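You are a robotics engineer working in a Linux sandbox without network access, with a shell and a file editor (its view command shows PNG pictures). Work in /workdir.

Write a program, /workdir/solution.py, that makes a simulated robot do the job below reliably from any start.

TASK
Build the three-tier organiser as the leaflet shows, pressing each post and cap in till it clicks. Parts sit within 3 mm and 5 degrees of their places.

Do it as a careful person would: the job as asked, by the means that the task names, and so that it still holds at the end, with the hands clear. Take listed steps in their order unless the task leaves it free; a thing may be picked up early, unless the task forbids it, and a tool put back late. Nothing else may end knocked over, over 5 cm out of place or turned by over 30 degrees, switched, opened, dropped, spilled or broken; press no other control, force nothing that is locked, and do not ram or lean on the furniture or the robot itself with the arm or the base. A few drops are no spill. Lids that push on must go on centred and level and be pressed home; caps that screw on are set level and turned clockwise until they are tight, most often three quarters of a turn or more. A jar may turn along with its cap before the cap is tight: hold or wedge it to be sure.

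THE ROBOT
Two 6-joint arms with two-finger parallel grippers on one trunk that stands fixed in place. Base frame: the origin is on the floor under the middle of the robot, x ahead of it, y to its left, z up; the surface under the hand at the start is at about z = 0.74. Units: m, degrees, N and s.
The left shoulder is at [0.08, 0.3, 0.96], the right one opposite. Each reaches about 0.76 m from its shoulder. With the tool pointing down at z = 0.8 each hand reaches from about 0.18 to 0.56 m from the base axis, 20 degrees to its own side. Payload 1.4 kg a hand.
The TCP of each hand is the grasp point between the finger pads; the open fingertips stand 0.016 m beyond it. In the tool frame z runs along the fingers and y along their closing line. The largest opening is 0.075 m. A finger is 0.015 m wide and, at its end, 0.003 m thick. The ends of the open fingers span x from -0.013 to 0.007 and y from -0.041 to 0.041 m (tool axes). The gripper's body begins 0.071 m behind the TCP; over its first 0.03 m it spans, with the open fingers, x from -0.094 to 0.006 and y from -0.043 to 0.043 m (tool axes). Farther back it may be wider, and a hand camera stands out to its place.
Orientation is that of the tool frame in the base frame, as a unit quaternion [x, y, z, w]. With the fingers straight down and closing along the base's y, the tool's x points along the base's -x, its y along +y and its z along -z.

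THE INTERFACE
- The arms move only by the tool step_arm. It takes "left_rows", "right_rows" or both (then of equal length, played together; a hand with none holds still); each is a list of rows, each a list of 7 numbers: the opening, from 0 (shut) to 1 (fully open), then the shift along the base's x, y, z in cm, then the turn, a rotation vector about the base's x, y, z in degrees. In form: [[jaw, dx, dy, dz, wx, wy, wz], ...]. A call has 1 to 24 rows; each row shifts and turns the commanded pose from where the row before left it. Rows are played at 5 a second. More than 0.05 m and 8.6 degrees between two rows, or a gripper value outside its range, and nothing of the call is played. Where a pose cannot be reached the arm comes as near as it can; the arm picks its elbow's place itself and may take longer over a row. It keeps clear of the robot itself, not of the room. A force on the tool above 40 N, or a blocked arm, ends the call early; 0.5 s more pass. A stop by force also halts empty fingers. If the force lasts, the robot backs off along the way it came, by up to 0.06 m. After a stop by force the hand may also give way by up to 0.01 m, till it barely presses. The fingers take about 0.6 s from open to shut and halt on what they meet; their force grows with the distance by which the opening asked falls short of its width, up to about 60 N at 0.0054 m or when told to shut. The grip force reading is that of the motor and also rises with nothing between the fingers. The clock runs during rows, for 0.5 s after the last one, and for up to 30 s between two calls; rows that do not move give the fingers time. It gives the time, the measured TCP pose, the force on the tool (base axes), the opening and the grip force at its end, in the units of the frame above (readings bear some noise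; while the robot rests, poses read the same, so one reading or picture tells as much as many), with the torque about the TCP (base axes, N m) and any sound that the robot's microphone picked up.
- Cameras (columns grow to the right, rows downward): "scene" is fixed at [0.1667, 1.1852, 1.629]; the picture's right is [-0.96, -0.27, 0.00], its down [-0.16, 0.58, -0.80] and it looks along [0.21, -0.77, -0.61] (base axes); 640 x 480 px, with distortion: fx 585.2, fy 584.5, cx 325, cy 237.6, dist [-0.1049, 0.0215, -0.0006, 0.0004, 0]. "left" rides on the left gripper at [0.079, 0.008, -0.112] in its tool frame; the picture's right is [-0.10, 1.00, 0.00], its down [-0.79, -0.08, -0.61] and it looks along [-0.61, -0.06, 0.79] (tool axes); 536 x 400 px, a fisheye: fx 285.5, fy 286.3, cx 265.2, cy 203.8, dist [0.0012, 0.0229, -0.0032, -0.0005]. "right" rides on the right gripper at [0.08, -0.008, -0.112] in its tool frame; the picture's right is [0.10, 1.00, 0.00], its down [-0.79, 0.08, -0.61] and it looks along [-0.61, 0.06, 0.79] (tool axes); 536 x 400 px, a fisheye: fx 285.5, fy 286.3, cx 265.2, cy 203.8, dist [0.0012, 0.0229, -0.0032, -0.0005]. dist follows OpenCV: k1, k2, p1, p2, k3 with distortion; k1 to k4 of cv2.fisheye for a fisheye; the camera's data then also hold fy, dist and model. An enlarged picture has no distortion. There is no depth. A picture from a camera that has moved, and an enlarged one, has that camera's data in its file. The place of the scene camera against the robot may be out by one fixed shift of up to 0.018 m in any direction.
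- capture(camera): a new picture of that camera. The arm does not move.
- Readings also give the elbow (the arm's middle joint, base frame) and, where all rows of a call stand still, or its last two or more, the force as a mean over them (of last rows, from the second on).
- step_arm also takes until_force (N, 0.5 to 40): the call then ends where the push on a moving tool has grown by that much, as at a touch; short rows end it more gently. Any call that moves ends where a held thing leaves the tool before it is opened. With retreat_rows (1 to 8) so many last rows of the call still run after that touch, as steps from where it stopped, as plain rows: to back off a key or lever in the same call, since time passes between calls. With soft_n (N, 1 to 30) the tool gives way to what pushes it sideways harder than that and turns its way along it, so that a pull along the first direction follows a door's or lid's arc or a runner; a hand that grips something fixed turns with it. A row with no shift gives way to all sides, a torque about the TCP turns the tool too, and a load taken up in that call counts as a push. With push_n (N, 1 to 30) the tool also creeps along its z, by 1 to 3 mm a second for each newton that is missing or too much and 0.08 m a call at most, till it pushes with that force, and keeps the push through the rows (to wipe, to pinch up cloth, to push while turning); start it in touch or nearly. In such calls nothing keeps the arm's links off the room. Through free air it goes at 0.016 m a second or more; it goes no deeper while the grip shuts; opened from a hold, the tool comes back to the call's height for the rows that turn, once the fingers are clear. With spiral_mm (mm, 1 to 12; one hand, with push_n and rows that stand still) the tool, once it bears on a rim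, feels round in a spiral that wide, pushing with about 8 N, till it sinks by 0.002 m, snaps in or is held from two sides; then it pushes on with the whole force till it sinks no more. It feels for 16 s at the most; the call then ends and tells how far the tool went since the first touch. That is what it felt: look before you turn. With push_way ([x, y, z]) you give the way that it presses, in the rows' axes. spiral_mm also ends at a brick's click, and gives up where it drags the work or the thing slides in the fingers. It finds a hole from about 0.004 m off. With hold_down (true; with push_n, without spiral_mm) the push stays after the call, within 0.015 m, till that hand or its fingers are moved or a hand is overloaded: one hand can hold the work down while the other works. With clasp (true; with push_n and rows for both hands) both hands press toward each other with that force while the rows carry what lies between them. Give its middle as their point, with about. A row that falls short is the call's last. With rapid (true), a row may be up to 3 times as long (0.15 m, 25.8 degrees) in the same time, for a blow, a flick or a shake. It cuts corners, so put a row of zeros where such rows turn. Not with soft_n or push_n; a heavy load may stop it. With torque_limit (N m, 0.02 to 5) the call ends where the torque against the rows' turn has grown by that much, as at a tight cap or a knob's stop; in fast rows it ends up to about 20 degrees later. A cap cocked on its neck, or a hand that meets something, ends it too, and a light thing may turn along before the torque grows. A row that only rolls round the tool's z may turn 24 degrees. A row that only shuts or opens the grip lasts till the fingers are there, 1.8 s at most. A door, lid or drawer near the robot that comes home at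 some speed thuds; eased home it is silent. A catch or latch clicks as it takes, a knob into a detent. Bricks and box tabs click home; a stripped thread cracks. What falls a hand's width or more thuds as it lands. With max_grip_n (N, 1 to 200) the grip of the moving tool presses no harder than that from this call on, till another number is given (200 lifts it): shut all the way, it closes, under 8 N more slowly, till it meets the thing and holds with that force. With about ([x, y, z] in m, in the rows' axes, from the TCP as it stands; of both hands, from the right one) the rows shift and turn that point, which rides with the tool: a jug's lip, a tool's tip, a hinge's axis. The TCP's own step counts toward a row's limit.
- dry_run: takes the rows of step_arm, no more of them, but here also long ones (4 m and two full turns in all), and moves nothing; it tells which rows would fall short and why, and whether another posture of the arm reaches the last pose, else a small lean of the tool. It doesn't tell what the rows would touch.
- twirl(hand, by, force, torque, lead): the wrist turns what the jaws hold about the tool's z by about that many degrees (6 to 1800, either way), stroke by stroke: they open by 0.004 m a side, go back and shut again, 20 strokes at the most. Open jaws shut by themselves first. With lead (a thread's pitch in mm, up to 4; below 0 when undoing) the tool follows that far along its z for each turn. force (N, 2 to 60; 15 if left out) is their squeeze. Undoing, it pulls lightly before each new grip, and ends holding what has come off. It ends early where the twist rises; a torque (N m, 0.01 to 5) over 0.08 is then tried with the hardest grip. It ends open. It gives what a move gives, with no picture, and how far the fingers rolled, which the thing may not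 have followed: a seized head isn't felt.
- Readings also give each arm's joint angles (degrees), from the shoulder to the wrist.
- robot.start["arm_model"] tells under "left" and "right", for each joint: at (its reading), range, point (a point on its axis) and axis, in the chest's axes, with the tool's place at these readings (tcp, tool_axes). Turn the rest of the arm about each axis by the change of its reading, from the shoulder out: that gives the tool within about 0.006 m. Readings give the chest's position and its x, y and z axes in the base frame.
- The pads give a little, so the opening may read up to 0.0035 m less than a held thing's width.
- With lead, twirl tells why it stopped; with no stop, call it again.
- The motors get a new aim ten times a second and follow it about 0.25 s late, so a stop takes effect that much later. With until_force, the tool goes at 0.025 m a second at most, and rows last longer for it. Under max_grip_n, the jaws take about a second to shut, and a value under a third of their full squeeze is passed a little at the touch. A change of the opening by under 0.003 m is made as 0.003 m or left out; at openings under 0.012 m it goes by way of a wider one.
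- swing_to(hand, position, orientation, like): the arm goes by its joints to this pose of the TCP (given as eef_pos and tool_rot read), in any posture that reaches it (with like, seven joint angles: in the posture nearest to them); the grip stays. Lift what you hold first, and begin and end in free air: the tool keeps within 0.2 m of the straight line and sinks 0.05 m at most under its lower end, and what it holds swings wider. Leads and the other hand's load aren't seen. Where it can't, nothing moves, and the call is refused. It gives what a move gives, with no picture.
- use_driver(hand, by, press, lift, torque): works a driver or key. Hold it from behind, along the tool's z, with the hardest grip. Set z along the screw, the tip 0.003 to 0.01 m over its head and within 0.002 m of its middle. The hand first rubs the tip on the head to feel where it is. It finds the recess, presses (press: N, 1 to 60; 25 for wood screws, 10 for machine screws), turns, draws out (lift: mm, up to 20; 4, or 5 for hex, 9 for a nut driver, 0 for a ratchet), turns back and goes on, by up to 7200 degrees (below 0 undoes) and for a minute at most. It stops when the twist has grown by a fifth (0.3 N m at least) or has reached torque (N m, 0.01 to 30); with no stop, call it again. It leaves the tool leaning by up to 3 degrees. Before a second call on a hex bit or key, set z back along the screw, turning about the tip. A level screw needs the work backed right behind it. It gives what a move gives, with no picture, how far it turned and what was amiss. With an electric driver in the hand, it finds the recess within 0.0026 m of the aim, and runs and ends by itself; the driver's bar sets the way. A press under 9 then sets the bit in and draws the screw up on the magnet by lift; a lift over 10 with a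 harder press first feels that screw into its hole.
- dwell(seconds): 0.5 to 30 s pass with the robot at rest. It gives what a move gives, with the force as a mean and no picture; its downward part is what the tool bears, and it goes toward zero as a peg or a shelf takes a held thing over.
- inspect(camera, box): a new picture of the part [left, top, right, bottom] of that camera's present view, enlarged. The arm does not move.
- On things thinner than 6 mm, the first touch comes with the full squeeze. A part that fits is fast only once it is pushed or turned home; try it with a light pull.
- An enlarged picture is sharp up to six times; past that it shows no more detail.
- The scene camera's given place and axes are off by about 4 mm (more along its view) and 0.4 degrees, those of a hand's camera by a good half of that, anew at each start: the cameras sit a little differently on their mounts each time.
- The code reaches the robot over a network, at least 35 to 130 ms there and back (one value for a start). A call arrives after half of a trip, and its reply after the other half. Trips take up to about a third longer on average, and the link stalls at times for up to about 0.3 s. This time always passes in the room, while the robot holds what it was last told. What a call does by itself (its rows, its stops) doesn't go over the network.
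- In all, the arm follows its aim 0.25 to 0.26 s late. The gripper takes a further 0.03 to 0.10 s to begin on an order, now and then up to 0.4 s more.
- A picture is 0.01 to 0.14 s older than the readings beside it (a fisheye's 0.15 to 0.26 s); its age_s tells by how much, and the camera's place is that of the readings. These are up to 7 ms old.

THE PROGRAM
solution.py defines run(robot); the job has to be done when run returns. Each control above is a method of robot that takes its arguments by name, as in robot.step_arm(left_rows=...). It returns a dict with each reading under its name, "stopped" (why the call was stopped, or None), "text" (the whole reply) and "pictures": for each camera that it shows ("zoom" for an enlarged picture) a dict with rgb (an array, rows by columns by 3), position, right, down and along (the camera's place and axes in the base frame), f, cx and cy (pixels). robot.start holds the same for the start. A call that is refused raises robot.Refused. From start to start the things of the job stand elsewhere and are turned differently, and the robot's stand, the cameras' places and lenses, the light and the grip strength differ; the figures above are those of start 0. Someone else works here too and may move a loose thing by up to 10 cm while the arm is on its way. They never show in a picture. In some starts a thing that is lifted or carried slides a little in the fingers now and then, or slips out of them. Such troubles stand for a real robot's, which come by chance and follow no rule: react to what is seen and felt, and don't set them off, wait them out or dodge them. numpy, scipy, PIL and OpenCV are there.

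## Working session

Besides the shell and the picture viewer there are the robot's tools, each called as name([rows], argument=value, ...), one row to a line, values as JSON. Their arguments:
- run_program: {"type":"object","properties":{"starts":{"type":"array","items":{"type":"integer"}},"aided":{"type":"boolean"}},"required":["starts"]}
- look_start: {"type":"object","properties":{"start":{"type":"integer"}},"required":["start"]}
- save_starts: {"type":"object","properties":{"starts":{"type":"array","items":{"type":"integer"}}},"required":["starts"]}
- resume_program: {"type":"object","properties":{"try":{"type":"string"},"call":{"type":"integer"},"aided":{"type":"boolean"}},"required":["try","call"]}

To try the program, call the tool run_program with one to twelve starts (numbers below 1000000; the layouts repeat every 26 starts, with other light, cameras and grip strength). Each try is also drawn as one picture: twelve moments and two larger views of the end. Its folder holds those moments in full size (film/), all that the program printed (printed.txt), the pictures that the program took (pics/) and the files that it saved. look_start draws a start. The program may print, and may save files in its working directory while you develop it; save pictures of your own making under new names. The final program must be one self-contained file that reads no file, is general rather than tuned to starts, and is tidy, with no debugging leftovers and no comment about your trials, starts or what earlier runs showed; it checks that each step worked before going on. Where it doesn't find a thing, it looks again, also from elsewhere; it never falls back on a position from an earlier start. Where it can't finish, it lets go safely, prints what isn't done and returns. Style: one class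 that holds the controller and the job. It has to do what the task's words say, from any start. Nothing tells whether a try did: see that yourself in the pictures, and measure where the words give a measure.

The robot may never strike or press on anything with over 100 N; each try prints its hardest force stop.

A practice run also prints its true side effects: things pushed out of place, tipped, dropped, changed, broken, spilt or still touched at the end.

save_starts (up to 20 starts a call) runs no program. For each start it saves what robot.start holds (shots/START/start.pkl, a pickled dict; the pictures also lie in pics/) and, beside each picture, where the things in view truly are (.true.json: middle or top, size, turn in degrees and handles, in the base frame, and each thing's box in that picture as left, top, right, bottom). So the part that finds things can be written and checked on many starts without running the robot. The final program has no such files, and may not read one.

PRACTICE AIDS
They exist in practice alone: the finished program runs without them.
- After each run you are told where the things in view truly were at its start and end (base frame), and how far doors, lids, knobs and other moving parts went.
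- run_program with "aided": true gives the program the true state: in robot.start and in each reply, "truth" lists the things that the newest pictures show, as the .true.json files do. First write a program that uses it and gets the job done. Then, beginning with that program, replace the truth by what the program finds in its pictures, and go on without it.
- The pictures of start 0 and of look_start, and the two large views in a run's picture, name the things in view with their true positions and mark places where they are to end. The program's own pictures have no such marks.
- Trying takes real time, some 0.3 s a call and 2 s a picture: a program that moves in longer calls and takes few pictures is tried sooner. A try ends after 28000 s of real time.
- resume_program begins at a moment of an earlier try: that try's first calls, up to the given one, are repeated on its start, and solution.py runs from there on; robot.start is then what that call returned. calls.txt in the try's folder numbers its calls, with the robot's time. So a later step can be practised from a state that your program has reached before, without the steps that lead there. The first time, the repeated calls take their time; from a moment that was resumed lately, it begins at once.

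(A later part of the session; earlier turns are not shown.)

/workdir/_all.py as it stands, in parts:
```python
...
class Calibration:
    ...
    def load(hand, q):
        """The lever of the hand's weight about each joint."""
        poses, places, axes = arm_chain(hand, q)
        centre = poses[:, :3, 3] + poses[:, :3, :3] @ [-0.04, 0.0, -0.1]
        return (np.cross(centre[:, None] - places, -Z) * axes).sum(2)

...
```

run_program(starts=[4025,5018,5019,5021,5023,5025,5026,5028,5030,5032,5034,5036], aided=false)

```text
start 4025: the program ran to its end; ended at 1057 s after 712 calls; force stops 0; side effects: none; picture: runs/039_start4025/film.png
truly, at the start (base frame, m): small cream tray middle [0.699, 0.043, 0.759], turned 54.0 degrees; small green tray middle [0.692, 0.301, 0.755], turned -126.0 degrees; small blue tray middle [0.694, -0.293, 0.755], turned -103.0 degrees; long post middle [0.451, 0.24, 0.8], turned -101.0 degrees; long post middle [0.442, 0.193, 0.8], turned -101.0 degrees; long post middle [0.432, 0.146, 0.8], turned -101.0 degrees; long post middle [0.423, 0.099, 0.8], turned -101.0 degrees; short post middle [0.502, 0.041, 0.75], turned -8.0 degrees; short post middle [0.506, -0.119, 0.75], turned 179.0 degrees; short post middle [0.539, -0.055, 0.75], turned -125.0 degrees; short post middle [0.499, -0.523, 0.75], turned -123.0 degrees; post cap middle [0.54, 0.33, 0.753], turned -8.0 degrees; post cap middle [0.463, 0.449, 0.753], turned 0.0 degrees; post cap middle [0.414, -0.499, 0.753], turned -124.0 degrees; post cap middle [0.391, -0.443, 0.753], turned -134.0 degrees; post holder middle [0.446, 0.216, 0.75], turned -101.0 degrees
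truly, at the end (base frame, m): small cream tray middle [0.462, -0.042, 0.759], turned 90.0 degrees; small green tray middle [0.463, -0.042, 0.873], turned -90.0 degrees; small blue tray middle [0.462, -0.042, 0.958], turned -90.0 degrees; long post middle [0.407, 0.046, 0.817], turned 43.0 degrees; long post middle [0.517, 0.046, 0.817], turned 52.0 degrees; long post middle [0.518, -0.13, 0.817], turned -146.0 degrees; long post middle [0.408, -0.13, 0.817], turned -137.0 degrees; short post middle [0.408, -0.13, 0.915], turned 81.0 degrees; short post middle [0.517, 0.046, 0.915], turned 34.0 degrees; short post middle [0.407, 0.046, 0.915], turned -128.0 degrees; short post middle [0.518, -0.13, 0.915], turned 125.0 degrees; post cap middle [0.517, 0.046, 0.975], turned -36.0 degrees; post cap middle [0.407, 0.046, 0.975], turned -54.0 degrees; post cap middle [0.518, -0.13, 0.975], turned -71.0 degrees; post cap middle [0.408, -0.13, 0.975], turned -89.0 degrees; post holder middle [0.48, -0.32, 0.75], turned -90.0 degrees
The organiser is built; all posts and caps clicked.

start 5018: the program ran to its end; ended at 879 s after 587 calls; force stops 0; side effects: none; picture: runs/039_start5018/film.png
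truly, at the start (base frame, m): small cream tray middle [0.497, 0.05, 0.759], turned 158.0 degrees; small green tray middle [0.535, 0.417, 0.755], turned 152.0 degrees; small blue tray middle [0.47, -0.404, 0.755], turned 102.0 degrees; long post middle [0.35, 0.343, 0.8], turned -95.0 degrees; long post middle [0.345, 0.296, 0.8], turned -95.0 degrees; long post middle [0.341, 0.248, 0.8], turned -95.0 degrees; long post middle [0.336, 0.2, 0.8], turned -95.0 degrees; short post middle [0.305, 0.056, 0.75], turned -153.0 degrees; short post middle [0.271, -0.247, 0.75], turned -72.0 degrees; short post middle [0.589, -0.145, 0.75], turned 130.0 degrees; short post middle [0.601, -0.213, 0.75], turned -145.0 degrees; post cap middle [0.257, 0.312, 0.753], turned 23.0 degrees; post cap middle [0.358, 0.52, 0.753], turned 9.0 degrees; post cap middle [0.441, -0.09, 0.753], turned 114.0 degrees; post cap middle [0.253, -0.353, 0.753], turned 129.0 degrees; post holder middle [0.348, 0.319, 0.75], turned -95.0 degrees
truly, at the end (base frame, m): small cream tray middle [0.338, 0.014, 0.759], turned 75.0 degrees; small green tray middle [0.339, 0.014, 0.873], turned 75.0 degrees; small blue tray middle [0.339, 0.014, 0.958], turned -105.0 degrees; long post middle [0.414, 0.085, 0.817], turned 52.0 degrees; long post middle [0.263, -0.057, 0.817], turned -136.0 degrees; long post middle [0.369, -0.085, 0.817], turned -109.0 degrees; long post middle [0.308, 0.113, 0.817], turned -119.0 degrees; short post middle [0.308, 0.113, 0.915], turned 21.0 degrees; short post middle [0.415, 0.085, 0.915], turned -141.0 degrees; short post middle [0.263, -0.057, 0.915], turned -44.0 degrees; short post middle [0.37, -0.085, 0.915], turned -83.0 degrees; post cap middle [0.415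, 0.085, 0.975], turned -99.0 degrees; post cap middle [0.308, 0.113, 0.975], turned -60.0 degrees; post cap middle [0.264, -0.057, 0.975], turned 136.0 degrees; post cap middle [0.37, -0.085, 0.975], turned 77.0 degrees; post holder middle [0.348, 0.319, 0.75], turned -95.0 degrees
The organiser is built; all posts and caps clicked.

start 5019: the program ran to its end; ended at 985 s after 660 calls; force stops 0; side effects: none; picture: runs/039_start5019/film.png
truly, at the start (base frame, m): small cream tray middle [0.527, 0.003, 0.759], turned 177.0 degrees; small green tray middle [0.533, 0.299, 0.755], turned 68.0 degrees; small blue tray middle [0.551, -0.377, 0.755], turned -89.0 degrees; long post middle [0.281, 0.243, 0.8], turned -87.0 degrees; long post middle [0.284, 0.195, 0.8], turned -87.0 degrees; long post middle [0.286, 0.147, 0.8], turned -87.0 degrees; long post middle [0.288, 0.099, 0.8], turned -87.0 degrees; short post middle [0.606, -0.216, 0.75], turned 78.0 degrees; short post middle [0.406, -0.496, 0.75], turned 143.0 degrees; short post middle [0.271, -0.264, 0.75], turned 64.0 degrees; short post middle [0.353, -0.148, 0.75], turned -144.0 degrees; post cap middle [0.391, 0.1, 0.753], turned -104.0 degrees; post cap middle [0.347, 0.319, 0.753], turned -162.0 degrees; post cap middle [0.392, -0.399, 0.753], turned 167.0 degrees; post cap middle [0.503, -0.22, 0.753], turned -2.0 degrees; post holder middle [0.33, -0.37, 0.75], turned -90.0 degrees
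truly, at the end (base frame, m): small cream tray middle [0.365, -0.018, 0.759], turned -135.0 degrees; small green tray middle [0.365, -0.018, 0.873], turned 45.0 degrees; small blue tray middle [0.365, -0.019, 0.958], turned 45.0 degrees; long post middle [0.264, -0.041, 0.817], turned -104.0 degrees; long post middle [0.467, 0.004, 0.817], turned 82.0 degrees; long post middle [0.341, -0.119, 0.817], turned -78.0 degrees; short post middle [0.341, -0.119, 0.915], turned -72.0 degrees; short post middle [0.264, -0.041, 0.915], turned 147.0 degrees; short post middle [0.466, 0.005, 0.915], turned -60.0 degrees; short post middle [0.389, 0.083, 0.915], turned -151.0 degrees; post cap middle [0.389, 0.082, 0.975], turned -103.0 degrees; post cap middle [0.466, 0.004, 0.975], turned 105.0 degrees; post cap middle [0.341, -0.12, 0.975], turned -147.0 degrees; post cap middle [0.264, -0.042, 0.975], turned 43.0 degrees; post holder middle [0.33, -0.37, 0.75], turned -90.0 degrees; post holder middle [0.282, 0.219, 0.75], turned -88.0 degrees
The organiser is built; all posts and caps clicked.

start 5021: the program ran to its end; ended at 1061 s after 697 calls; force stops 0; side effects: none; picture: runs/039_start5021/film.png
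truly, at the start (base frame, m): small cream tray middle [0.653, -0.05, 0.759], turned 116.0 degrees; small green tray middle [0.62, 0.377, 0.755], turned 113.0 degrees; small blue tray middle [0.667, -0.438, 0.755], turned 10.0 degrees; long post middle [0.454, 0.266, 0.8], turned -86.0 degrees; long post middle [0.457, 0.218, 0.8], turned -86.0 degrees; long post middle [0.46, 0.17, 0.8], turned -86.0 degrees; long post middle [0.463, 0.122, 0.8], turned -86.0 degrees; short post middle [0.348, 0.07, 0.75], turned 7.0 degrees; short post middle [0.472, -0.024, 0.75], turned -132.0 degrees; short post middle [0.385, -0.112, 0.75], turned -38.0 degrees; short post middle [0.575, -0.29, 0.75], turned 91.0 degrees; post cap middle [0.438, 0.499, 0.753], turned 19.0 degrees; post cap middle [0.383, 0.245, 0.753], turned 93.0 degrees; post cap middle [0.511, -0.088, 0.753], turned 105.0 degrees; post cap middle [0.568, -0.213, 0.753], turned 119.0 degrees; post holder middle [0.456, 0.242, 0.75], turned -86.0 degrees
truly, at the end (base frame, m): small cream tray middle [0.433, -0.029, 0.759], turned 92.0 degrees; small green tray middle [0.434, -0.029, 0.873], turned 92.0 degrees; small blue tray middle [0.434, -0.03, 0.958], turned 92.0 degrees; long post middle [0.375, 0.057, 0.817], turned 60.0 degrees; long post middle [0.485, 0.06, 0.817], turned 60.0 degrees; long post middle [0.381, -0.119, 0.817], turned 39.0 degrees; long post middle [0.491, -0.116, 0.817], turned -76.0 degrees; short post middle [0.381, -0.119, 0.915], turned -26.0 degrees; short post middle [0.376, 0.057, 0.915], turned -161.0 degrees; short post middle [0.486, 0.06, 0.915], turned 37.0 degrees; short post middle [0.491, -0.116, 0.915], turned 130.0 degrees; post cap middle [0.376, 0.057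, 0.975], turned -44.0 degrees; post cap middle [0.486, 0.06, 0.975], turned 49.0 degrees; post cap middle [0.381, -0.119, 0.975], turned 105.0 degrees; post cap middle [0.491, -0.116, 0.975], turned 130.0 degrees; post holder middle [0.43, -0.32, 0.75], turned -90.0 degrees
The organiser is built; all posts and caps clicked.

start 5023: the program ran to its end; ended at 999 s after 647 calls; force stops 0; side effects: none; picture: runs/039_start5023/film.png
truly, at the start (base frame, m): small cream tray middle [0.478, 0.035, 0.759], turned -51.0 degrees; small green tray middle [0.611, 0.283, 0.755], turned -109.0 degrees; small blue tray middle [0.733, -0.195, 0.755], turned 101.0 degrees; long post middle [0.387, 0.355, 0.8], turned -97.0 degrees; long post middle [0.38, 0.307, 0.8], turned -97.0 degrees; long post middle [0.374, 0.26, 0.8], turned -97.0 degrees; long post middle [0.368, 0.212, 0.8], turned -97.0 degrees; short post middle [0.323, -0.039, 0.75], turned -111.0 degrees; short post middle [0.427, -0.371, 0.75], turned -22.0 degrees; short post middle [0.582, -0.197, 0.75], turned -68.0 degrees; short post middle [0.324, -0.464, 0.75], turned 164.0 degrees; post cap middle [0.432, 0.527, 0.753], turned 30.0 degrees; post cap middle [0.463, 0.414, 0.753], turned -83.0 degrees; post cap middle [0.475, -0.149, 0.753], turned -14.0 degrees; post cap middle [0.38, -0.127, 0.753], turned -49.0 degrees; post holder middle [0.38, -0.32, 0.75], turned -90.0 degrees
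truly, at the end (base frame, m): small cream tray middle [0.39, 0.03, 0.759], turned -90.0 degrees; small green tray middle [0.39, 0.03, 0.873], turned 90.0 degrees; small blue tray middle [0.39, 0.03, 0.958], turned 90.0 degrees; long post middle [0.445, 0.118, 0.817], turned -124.0 degrees; long post middle [0.335, -0.058, 0.817], turned -143.0 degrees; long post middle [0.445, -0.058, 0.817], turned -97.0 degrees; long post middle [0.335, 0.118, 0.817], turned -116.0 degrees; short post middle [0.335, 0.118, 0.915], turned 180.0 degrees; short post middle [0.445, -0.058, 0.915], turned -64.0 degrees; short post middle [0.335, -0.058, 0.915], turned -64.0 degrees; short post middle [0.445, 0.118, 0.915], turned -97.0 degrees; post cap middle [0.445, 0.118, 0.975], turned -46.0 degrees; post cap middle [0.335, 0.118, 0.975], turned -129.0 degrees; post cap middle [0.335, -0.058, 0.975], turned 2.0 degrees; post cap middle [0.445, -0.058, 0.975], turned -50.0 degrees; post holder middle [0.38, -0.32, 0.75], turned -90.0 degrees
The organiser is built; all posts and caps clicked.

start 5025: the program ran to its end; ended at 956 s after 627 calls; force stops 0; side effects: none; picture: runs/039_start5025/film.png
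truly, at the start (base frame, m): small cream tray middle [0.515, -0.121, 0.759], turned -128.0 degrees; small green tray middle [0.534, 0.221, 0.755], turned 101.0 degrees; small blue tray middle [0.627, -0.371, 0.755], turned -66.0 degrees; long post middle [0.38, 0.204, 0.8], turned -90.0 degrees; long post middle [0.38, 0.156, 0.8], turned -90.0 degrees; long post middle [0.38, 0.108, 0.8], turned -90.0 degrees; long post middle [0.38, 0.06, 0.8], turned -90.0 degrees; short post middle [0.357, -0.636, 0.75], turned 52.0 degrees; short post middle [0.34, -0.097, 0.75], turned -146.0 degrees; short post middle [0.315, -0.323, 0.75], turned 79.0 degrees; short post middle [0.485, -0.577, 0.75], turned -29.0 degrees; post cap middle [0.326, 0.216, 0.753], turned -47.0 degrees; post cap middle [0.436, 0.4, 0.753], turned -56.0 degrees; post cap middle [0.307, -0.429, 0.753], turned 36.0 degrees; post cap middle [0.308, -0.521, 0.753], turned -78.0 degrees; post holder middle [0.38, 0.18, 0.75], turned -90.0 degrees
truly, at the end (base frame, m): small cream tray middle [0.42, -0.058, 0.759], turned -135.0 degrees; small green tray middle [0.42, -0.058, 0.873], turned 45.0 degrees; small blue tray middle [0.42, -0.058, 0.958], turned 45.0 degrees; long post middle [0.442, 0.044, 0.817], turned -97.0 degrees; long post middle [0.521, -0.034, 0.817], turned 56.0 degrees; long post middle [0.397, -0.159, 0.817], turned 37.0 degrees; long post middle [0.319, -0.082, 0.817], turned 83.0 degrees; short post middle [0.521, -0.034, 0.915], turned -80.0 degrees; short post middle [0.442, 0.043, 0.915], turned 27.0 degrees; short post middle [0.397, -0.16, 0.915], turned -80.0 degrees; short post middle [0.319, -0.082, 0.915], turned -63.0 degrees; post cap middle [0.521, -0.034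, 0.975], turned -53.0 degrees; post cap middle [0.443, 0.043, 0.975], turned -102.0 degrees; post cap middle [0.398, -0.16, 0.975], turned 102.0 degrees; post cap middle [0.32, -0.083, 0.975], turned 1.0 degrees; post holder middle [0.38, -0.42, 0.75], turned -90.0 degrees
The organiser is built; all posts and caps clicked.

start 5026: the program ran to its end; ended at 1219 s after 748 calls; force stops 1, the hardest at 40 N; side effects: none; picture: runs/039_start5026/film.png
truly, at the start (base frame, m): small cream tray middle [0.532, -0.05, 0.759], turned -69.0 degrees; small green tray middle [0.489, 0.3, 0.755], turned -84.0 degrees; small blue tray middle [0.529, -0.485, 0.755], turned 39.0 degrees; long post middle [0.29, 0.24, 0.8], turned -93.0 degrees; long post middle [0.287, 0.192, 0.8], turned -93.0 degrees; long post middle [0.285, 0.144, 0.8], turned -93.0 degrees; long post middle [0.282, 0.096, 0.8], turned -93.0 degrees; short post middle [0.366, -0.028, 0.75], turned -4.0 degrees; short post middle [0.262, -0.321, 0.75], turned -101.0 degrees; short post middle [0.346, -0.16, 0.75], turned -119.0 degrees; short post middle [0.257, -0.406, 0.75], turned 98.0 degrees; post cap middle [0.364, 0.267, 0.753], turned 18.0 degrees; post cap middle [0.294, 0.039, 0.753], turned -20.0 degrees; post cap middle [0.375, -0.554, 0.753], turned 85.0 degrees; post cap middle [0.281, -0.596, 0.753], turned 154.0 degrees; post holder middle [0.289, 0.216, 0.75], turned -93.0 degrees
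truly, at the end (base frame, m): small cream tray middle [0.377, 0.008, 0.759], turned 45.0 degrees; small green tray middle [0.377, 0.008, 0.873], turned -135.0 degrees; small blue tray middle [0.378, 0.008, 0.958], turned 45.0 degrees; long post middle [0.4, 0.109, 0.817], turned 98.0 degrees; long post middle [0.276, -0.015, 0.817], turned -101.0 degrees; long post middle [0.478, 0.031, 0.817], turned 95.0 degrees; long post middle [0.353, -0.093, 0.817], turned -92.0 degrees; short post middle [0.354, -0.093, 0.915], turned 99.0 degrees; short post middle [0.401, 0.109, 0.915], turned 161.0 degrees; short post middle [0.478, 0.031, 0.915], turned 56.0 degrees; short post middle [0.276, -0.015, 0.915], turned 159.0 degrees; post cap middle [0.401, 0.109, 0.975], turned -9.0 degrees; post cap middle [0.354, -0.093, 0.975], turned 24.0 degrees; post cap middle [0.479, 0.031, 0.975], turned 147.0 degrees; post cap middle [0.277, -0.015, 0.975], turned -107.0 degrees; post holder middle [0.33, -0.37, 0.75], turned -90.0 degrees
The organiser is built; all posts and caps clicked.

start 5028: the program ran to its end; ended at 1097 s after 687 calls; force stops 0; side effects: none; picture: runs/039_start5028/film.png
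truly, at the start (base frame, m): small cream tray middle [0.615, -0.111, 0.759], turned -15.0 degrees; small green tray middle [0.525, 0.224, 0.755], turned 88.0 degrees; small blue tray middle [0.749, -0.341, 0.755], turned -167.0 degrees; long post middle [0.343, 0.288, 0.8], turned -78.0 degrees; long post middle [0.353, 0.241, 0.8], turned -78.0 degrees; long post middle [0.363, 0.194, 0.8], turned -78.0 degrees; long post middle [0.373, 0.148, 0.8], turned -78.0 degrees; short post middle [0.381, -0.101, 0.75], turned 161.0 degrees; short post middle [0.636, -0.27, 0.75], turned 60.0 degrees; short post middle [0.299, -0.127, 0.75], turned 72.0 degrees; short post middle [0.315, -0.358, 0.75], turned -165.0 degrees; post cap middle [0.463, -0.057, 0.753], turned -79.0 degrees; post cap middle [0.424, 0.274, 0.753], turned -174.0 degrees; post cap middle [0.371, -0.565, 0.753], turned 145.0 degrees; post cap middle [0.507, -0.255, 0.753], turned 64.0 degrees; post holder middle [0.348, 0.265, 0.75], turned -78.0 degrees
truly, at the end (base frame, m): small cream tray middle [0.352, 0.0, 0.759], turned 91.0 degrees; small green tray middle [0.352, -0.001, 0.873], turned 91.0 degrees; small blue tray middle [0.352, -0.001, 0.958], turned -89.0 degrees; long post middle [0.296, 0.087, 0.817], turned 75.0 degrees; long post middle [0.406, 0.088, 0.817], turned 85.0 degrees; long post middle [0.298, -0.089, 0.817], turned -104.0 degrees; long post middle [0.408, -0.088, 0.817], turned -76.0 degrees; short post middle [0.296, 0.087, 0.915], turned -89.0 degrees; short post middle [0.408, -0.088, 0.915], turned -27.0 degrees; short post middle [0.298, -0.089, 0.915], turned -18.0 degrees; short post middle [0.406, 0.088, 0.915], turned -78.0 degrees; post cap middle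 [0.298, -0.089, 0.975], turned -69.0 degrees; post cap middle [0.406, 0.088, 0.975], turned 160.0 degrees; post cap middle [0.296, 0.087, 0.975], turned -115.0 degrees; post cap middle [0.408, -0.088, 0.975], turned 82.0 degrees; post holder middle [0.368, -0.389, 0.75], turned -71.0 degrees
The organiser is built; all posts and caps clicked.

start 5030: the program ran to its end; ended at 991 s after 659 calls; force stops 0; side effects: none; picture: runs/039_start5030/film.png
truly, at the start (base frame, m): small cream tray middle [0.653, -0.121, 0.759], turned -163.0 degrees; small green tray middle [0.539, 0.187, 0.755], turned -140.0 degrees; small blue tray middle [0.57, -0.347, 0.755], turned -79.0 degrees; long post middle [0.36, 0.293, 0.8], turned -91.0 degrees; long post middle [0.359, 0.245, 0.8], turned -91.0 degrees; long post middle [0.359, 0.197, 0.8], turned -91.0 degrees; long post middle [0.358, 0.149, 0.8], turned -91.0 degrees; short post middle [0.277, -0.503, 0.75], turned 74.0 degrees; short post middle [0.477, -0.544, 0.75], turned -166.0 degrees; short post middle [0.384, -0.133, 0.75], turned -37.0 degrees; short post middle [0.378, -0.561, 0.75], turned -149.0 degrees; post cap middle [0.348, 0.036, 0.753], turned -141.0 degrees; post cap middle [0.468, 0.333, 0.753], turned 9.0 degrees; post cap middle [0.435, -0.3, 0.753], turned 120.0 degrees; post cap middle [0.412, -0.215, 0.753], turned -132.0 degrees; post holder middle [0.36, 0.269, 0.75], turned -91.0 degrees
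truly, at the end (base frame, m): small cream tray middle [0.375, -0.013, 0.759], turned -89.0 degrees; small green tray middle [0.375, -0.013, 0.873], turned 91.0 degrees; small blue tray middle [0.374, -0.013, 0.958], turned -89.0 degrees; long post middle [0.318, 0.074, 0.817], turned 65.0 degrees; long post middle [0.428, 0.076, 0.817], turned 71.0 degrees; long post middle [0.321, -0.102, 0.817], turned -108.0 degrees; long post middle [0.431, -0.1, 0.817], turned -133.0 degrees; short post middle [0.431, -0.1, 0.915], turned 162.0 degrees; short post middle [0.318, 0.074, 0.915], turned -98.0 degrees; short post middle [0.321, -0.102, 0.915], turned 91.0 degrees; short post middle [0.428, 0.076, 0.915], turned 163.0 degrees; post cap middle [0.318, 0.075, 0.975], turned -134.0 degrees; post cap middle [0.428, 0.076, 0.975], turned -26.0 degrees; post cap middle [0.32, -0.101, 0.975], turned 148.0 degrees; post cap middle [0.43, -0.1, 0.975], turned -121.0 degrees; post holder middle [0.33, -0.37, 0.75], turned -90.0 degrees
The organiser is built; all posts and caps clicked.

start 5032: the program ran to its end; ended at 1033 s after 735 calls; force stops 0; side effects: none; picture: runs/039_start5032/film.png
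truly, at the start (base frame, m): small cream tray middle [0.651, 0.117, 0.759], turned 7.0 degrees; small green tray middle [0.662, 0.468, 0.755], turned 90.0 degrees; small blue tray middle [0.677, -0.214, 0.755], turned -79.0 degrees; long post middle [0.465, 0.384, 0.8], turned -96.0 degrees; long post middle [0.46, 0.336, 0.8], turned -96.0 degrees; long post middle [0.455, 0.289, 0.8], turned -96.0 degrees; long post middle [0.451, 0.241, 0.8], turned -96.0 degrees; short post middle [0.504, -0.035, 0.75], turned -91.0 degrees; short post middle [0.674, -0.019, 0.75], turned -119.0 degrees; short post middle [0.529, -0.315, 0.75], turned -116.0 degrees; short post middle [0.424, -0.028, 0.75], turned 153.0 degrees; post cap middle [0.361, 0.377, 0.753], turned -77.0 degrees; post cap middle [0.481, 0.152, 0.753], turned -80.0 degrees; post cap middle [0.36, -0.139, 0.753], turned -125.0 degrees; post cap middle [0.497, 0.072, 0.753], turned -115.0 degrees; post holder middle [0.462, 0.36, 0.75], turned -96.0 degrees
truly, at the end (base frame, m): small cream tray middle [0.424, 0.033, 0.759], turned -90.0 degrees; small green tray middle [0.424, 0.033, 0.873], turned 90.0 degrees; small blue tray middle [0.424, 0.032, 0.958], turned -90.0 degrees; long post middle [0.369, -0.055, 0.817], turned -140.0 degrees; long post middle [0.479, -0.055, 0.817], turned -114.0 degrees; long post middle [0.368, 0.121, 0.817], turned 59.0 degrees; short post middle [0.369, 0.12, 0.915], turned 27.0 degrees; short post middle [0.48, -0.055, 0.915], turned -90.0 degrees; short post middle [0.37, -0.056, 0.915], turned -108.0 degrees; post cap middle [0.479, -0.056, 0.975], turned -95.0 degrees; post cap middle [0.369, -0.056, 0.975], turned -64.0 degrees; post cap middle [0.479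, 0.12, 0.975], turned -98.0 degrees; post cap middle [0.369, 0.12, 0.975], turned -78.0 degrees; post holder middle [0.461, 0.36, 0.75], turned -95.0 degrees; post holder middle [0.43, -0.22, 0.75], turned -90.0 degrees
The organiser is built; all posts and caps clicked.

start 5034: the program ran to its end; ended at 984 s after 657 calls; force stops 0; side effects: none; picture: runs/039_start5034/film.png
truly, at the start (base frame, m): small cream tray middle [0.499, -0.094, 0.759], turned -88.0 degrees; small green tray middle [0.597, 0.297, 0.755], turned -10.0 degrees; small blue tray middle [0.607, -0.405, 0.755], turned -162.0 degrees; long post middle [0.346, 0.292, 0.8], turned -92.0 degrees; long post middle [0.344, 0.244, 0.8], turned -92.0 degrees; long post middle [0.342, 0.196, 0.8], turned -92.0 degrees; long post middle [0.341, 0.148, 0.8], turned -92.0 degrees; short post middle [0.659, -0.121, 0.75], turned 58.0 degrees; short post middle [0.341, -0.013, 0.75], turned -119.0 degrees; short post middle [0.525, -0.274, 0.75], turned -7.0 degrees; short post middle [0.36, -0.157, 0.75], turned 71.0 degrees; post cap middle [0.552, 0.184, 0.753], turned -135.0 degrees; post cap middle [0.465, 0.09, 0.753], turned 128.0 degrees; post cap middle [0.316, -0.253, 0.753], turned -145.0 degrees; post cap middle [0.499, -0.532, 0.753], turned -17.0 degrees; post holder middle [0.38, -0.37, 0.75], turned -90.0 degrees
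truly, at the end (base frame, m): small cream tray middle [0.369, -0.004, 0.759], turned -91.0 degrees; small green tray middle [0.369, -0.004, 0.873], turned -91.0 degrees; small blue tray middle [0.37, -0.005, 0.958], turned -91.0 degrees; long post middle [0.425, 0.084, 0.817], turned 69.0 degrees; long post middle [0.423, -0.092, 0.817], turned 43.0 degrees; long post middle [0.313, -0.091, 0.817], turned -101.0 degrees; long post middle [0.315, 0.085, 0.817], turned -112.0 degrees; short post middle [0.315, 0.084, 0.915], turned -55.0 degrees; short post middle [0.425, 0.083, 0.915], turned 179.0 degrees; short post middle [0.313, -0.092, 0.915], turned -64.0 degrees; short post middle [0.423, -0.093, 0.915], turned -85.0 degrees; post cap middle [0.426, 0.082, 0.975], turned -143.0 degrees; post cap middle [0.316, 0.084, 0.975], turned 109.0 degrees; post cap middle [0.313, -0.092, 0.975], turned -119.0 degrees; post cap middle [0.423, -0.094, 0.975], turned 40.0 degrees; post holder middle [0.38, -0.37, 0.75], turned -90.0 degrees
The organiser is built; all posts and caps clicked.

start 5036: the program ran to its end; ended at 1017 s after 688 calls; force stops 0; side effects: none; picture: runs/039_start5036/film.png
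truly, at the start (base frame, m): small cream tray middle [0.596, -0.004, 0.759], turned 113.0 degrees; small green tray middle [0.572, 0.291, 0.755], turned 144.0 degrees; small blue tray middle [0.563, -0.247, 0.755], turned 81.0 degrees; long post middle [0.38, 0.304, 0.8], turned -90.0 degrees; long post middle [0.38, 0.256, 0.8], turned -90.0 degrees; long post middle [0.38, 0.208, 0.8], turned -90.0 degrees; long post middle [0.38, 0.16, 0.8], turned -90.0 degrees; short post middle [0.429, -0.025, 0.75], turned -137.0 degrees; short post middle [0.459, -0.428, 0.75], turned -98.0 degrees; short post middle [0.387, -0.531, 0.75], turned 165.0 degrees; short post middle [0.423, -0.116, 0.75], turned -56.0 degrees; post cap middle [0.318, 0.259, 0.753], turned -71.0 degrees; post cap middle [0.426, 0.323, 0.753], turned -90.0 degrees; post cap middle [0.641, -0.411, 0.753], turned 47.0 degrees; post cap middle [0.463, -0.266, 0.753], turned 134.0 degrees; post holder middle [0.38, 0.28, 0.75], turned -90.0 degrees
truly, at the end (base frame, m): small cream tray middle [0.391, 0.006, 0.759], turned 90.0 degrees; small green tray middle [0.391, 0.006, 0.873], turned 91.0 degrees; small blue tray middle [0.39, 0.006, 0.958], turned 91.0 degrees; long post middle [0.335, 0.094, 0.817], turned 54.0 degrees; long post middle [0.445, 0.094, 0.817], turned -97.0 degrees; long post middle [0.336, -0.082, 0.817], turned -108.0 degrees; long post middle [0.446, -0.082, 0.817], turned -90.0 degrees; short post middle [0.335, 0.094, 0.915], turned 28.0 degrees; short post middle [0.337, -0.082, 0.915], turned 143.0 degrees; short post middle [0.445, 0.095, 0.915], turned -117.0 degrees; short post middle [0.447, -0.081, 0.915], turned -126.0 degrees; post cap middle [0.444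, 0.095, 0.975], turned -126.0 degrees; post cap middle [0.334, 0.094, 0.975], turned -126.0 degrees; post cap middle [0.336, -0.082, 0.975], turned 92.0 degrees; post cap middle [0.446, -0.081, 0.975], turned 15.0 degrees; post holder middle [0.38, -0.32, 0.75], turned -90.0 degrees
The organiser is built; all posts and caps clicked.
```

```bash
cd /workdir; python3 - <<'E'
import json
for c in ('scene','left','right'):
    for t in json.load(open(f'/workdir/shots/10/pics/000_{c}.true.json'))['things']:
        if 'holder' in t['name']: print(c,t['name'],t['centre'],t['yaw'])
E
grep -n -iE "stop|force" runs/039_start5026/calls.txt | head; grep -c swing runs/039_start5026/calls.txt; ls runs/039_start5028/film
```

```text
scene post holder [0.368, -0.389, 0.75] -71.0
left post holder [0.368, -0.389, 0.75] -71.0
right post holder [0.368, -0.389, 0.75] -71.0
23
00_0s.png
01_41s.png
02_65s.png
03_107s.png
04_167s.png
05_246s.png
06_337s.png
07_468s.png
08_646s.png
09_876s.png
10_973s.png
11_1097s.png
```

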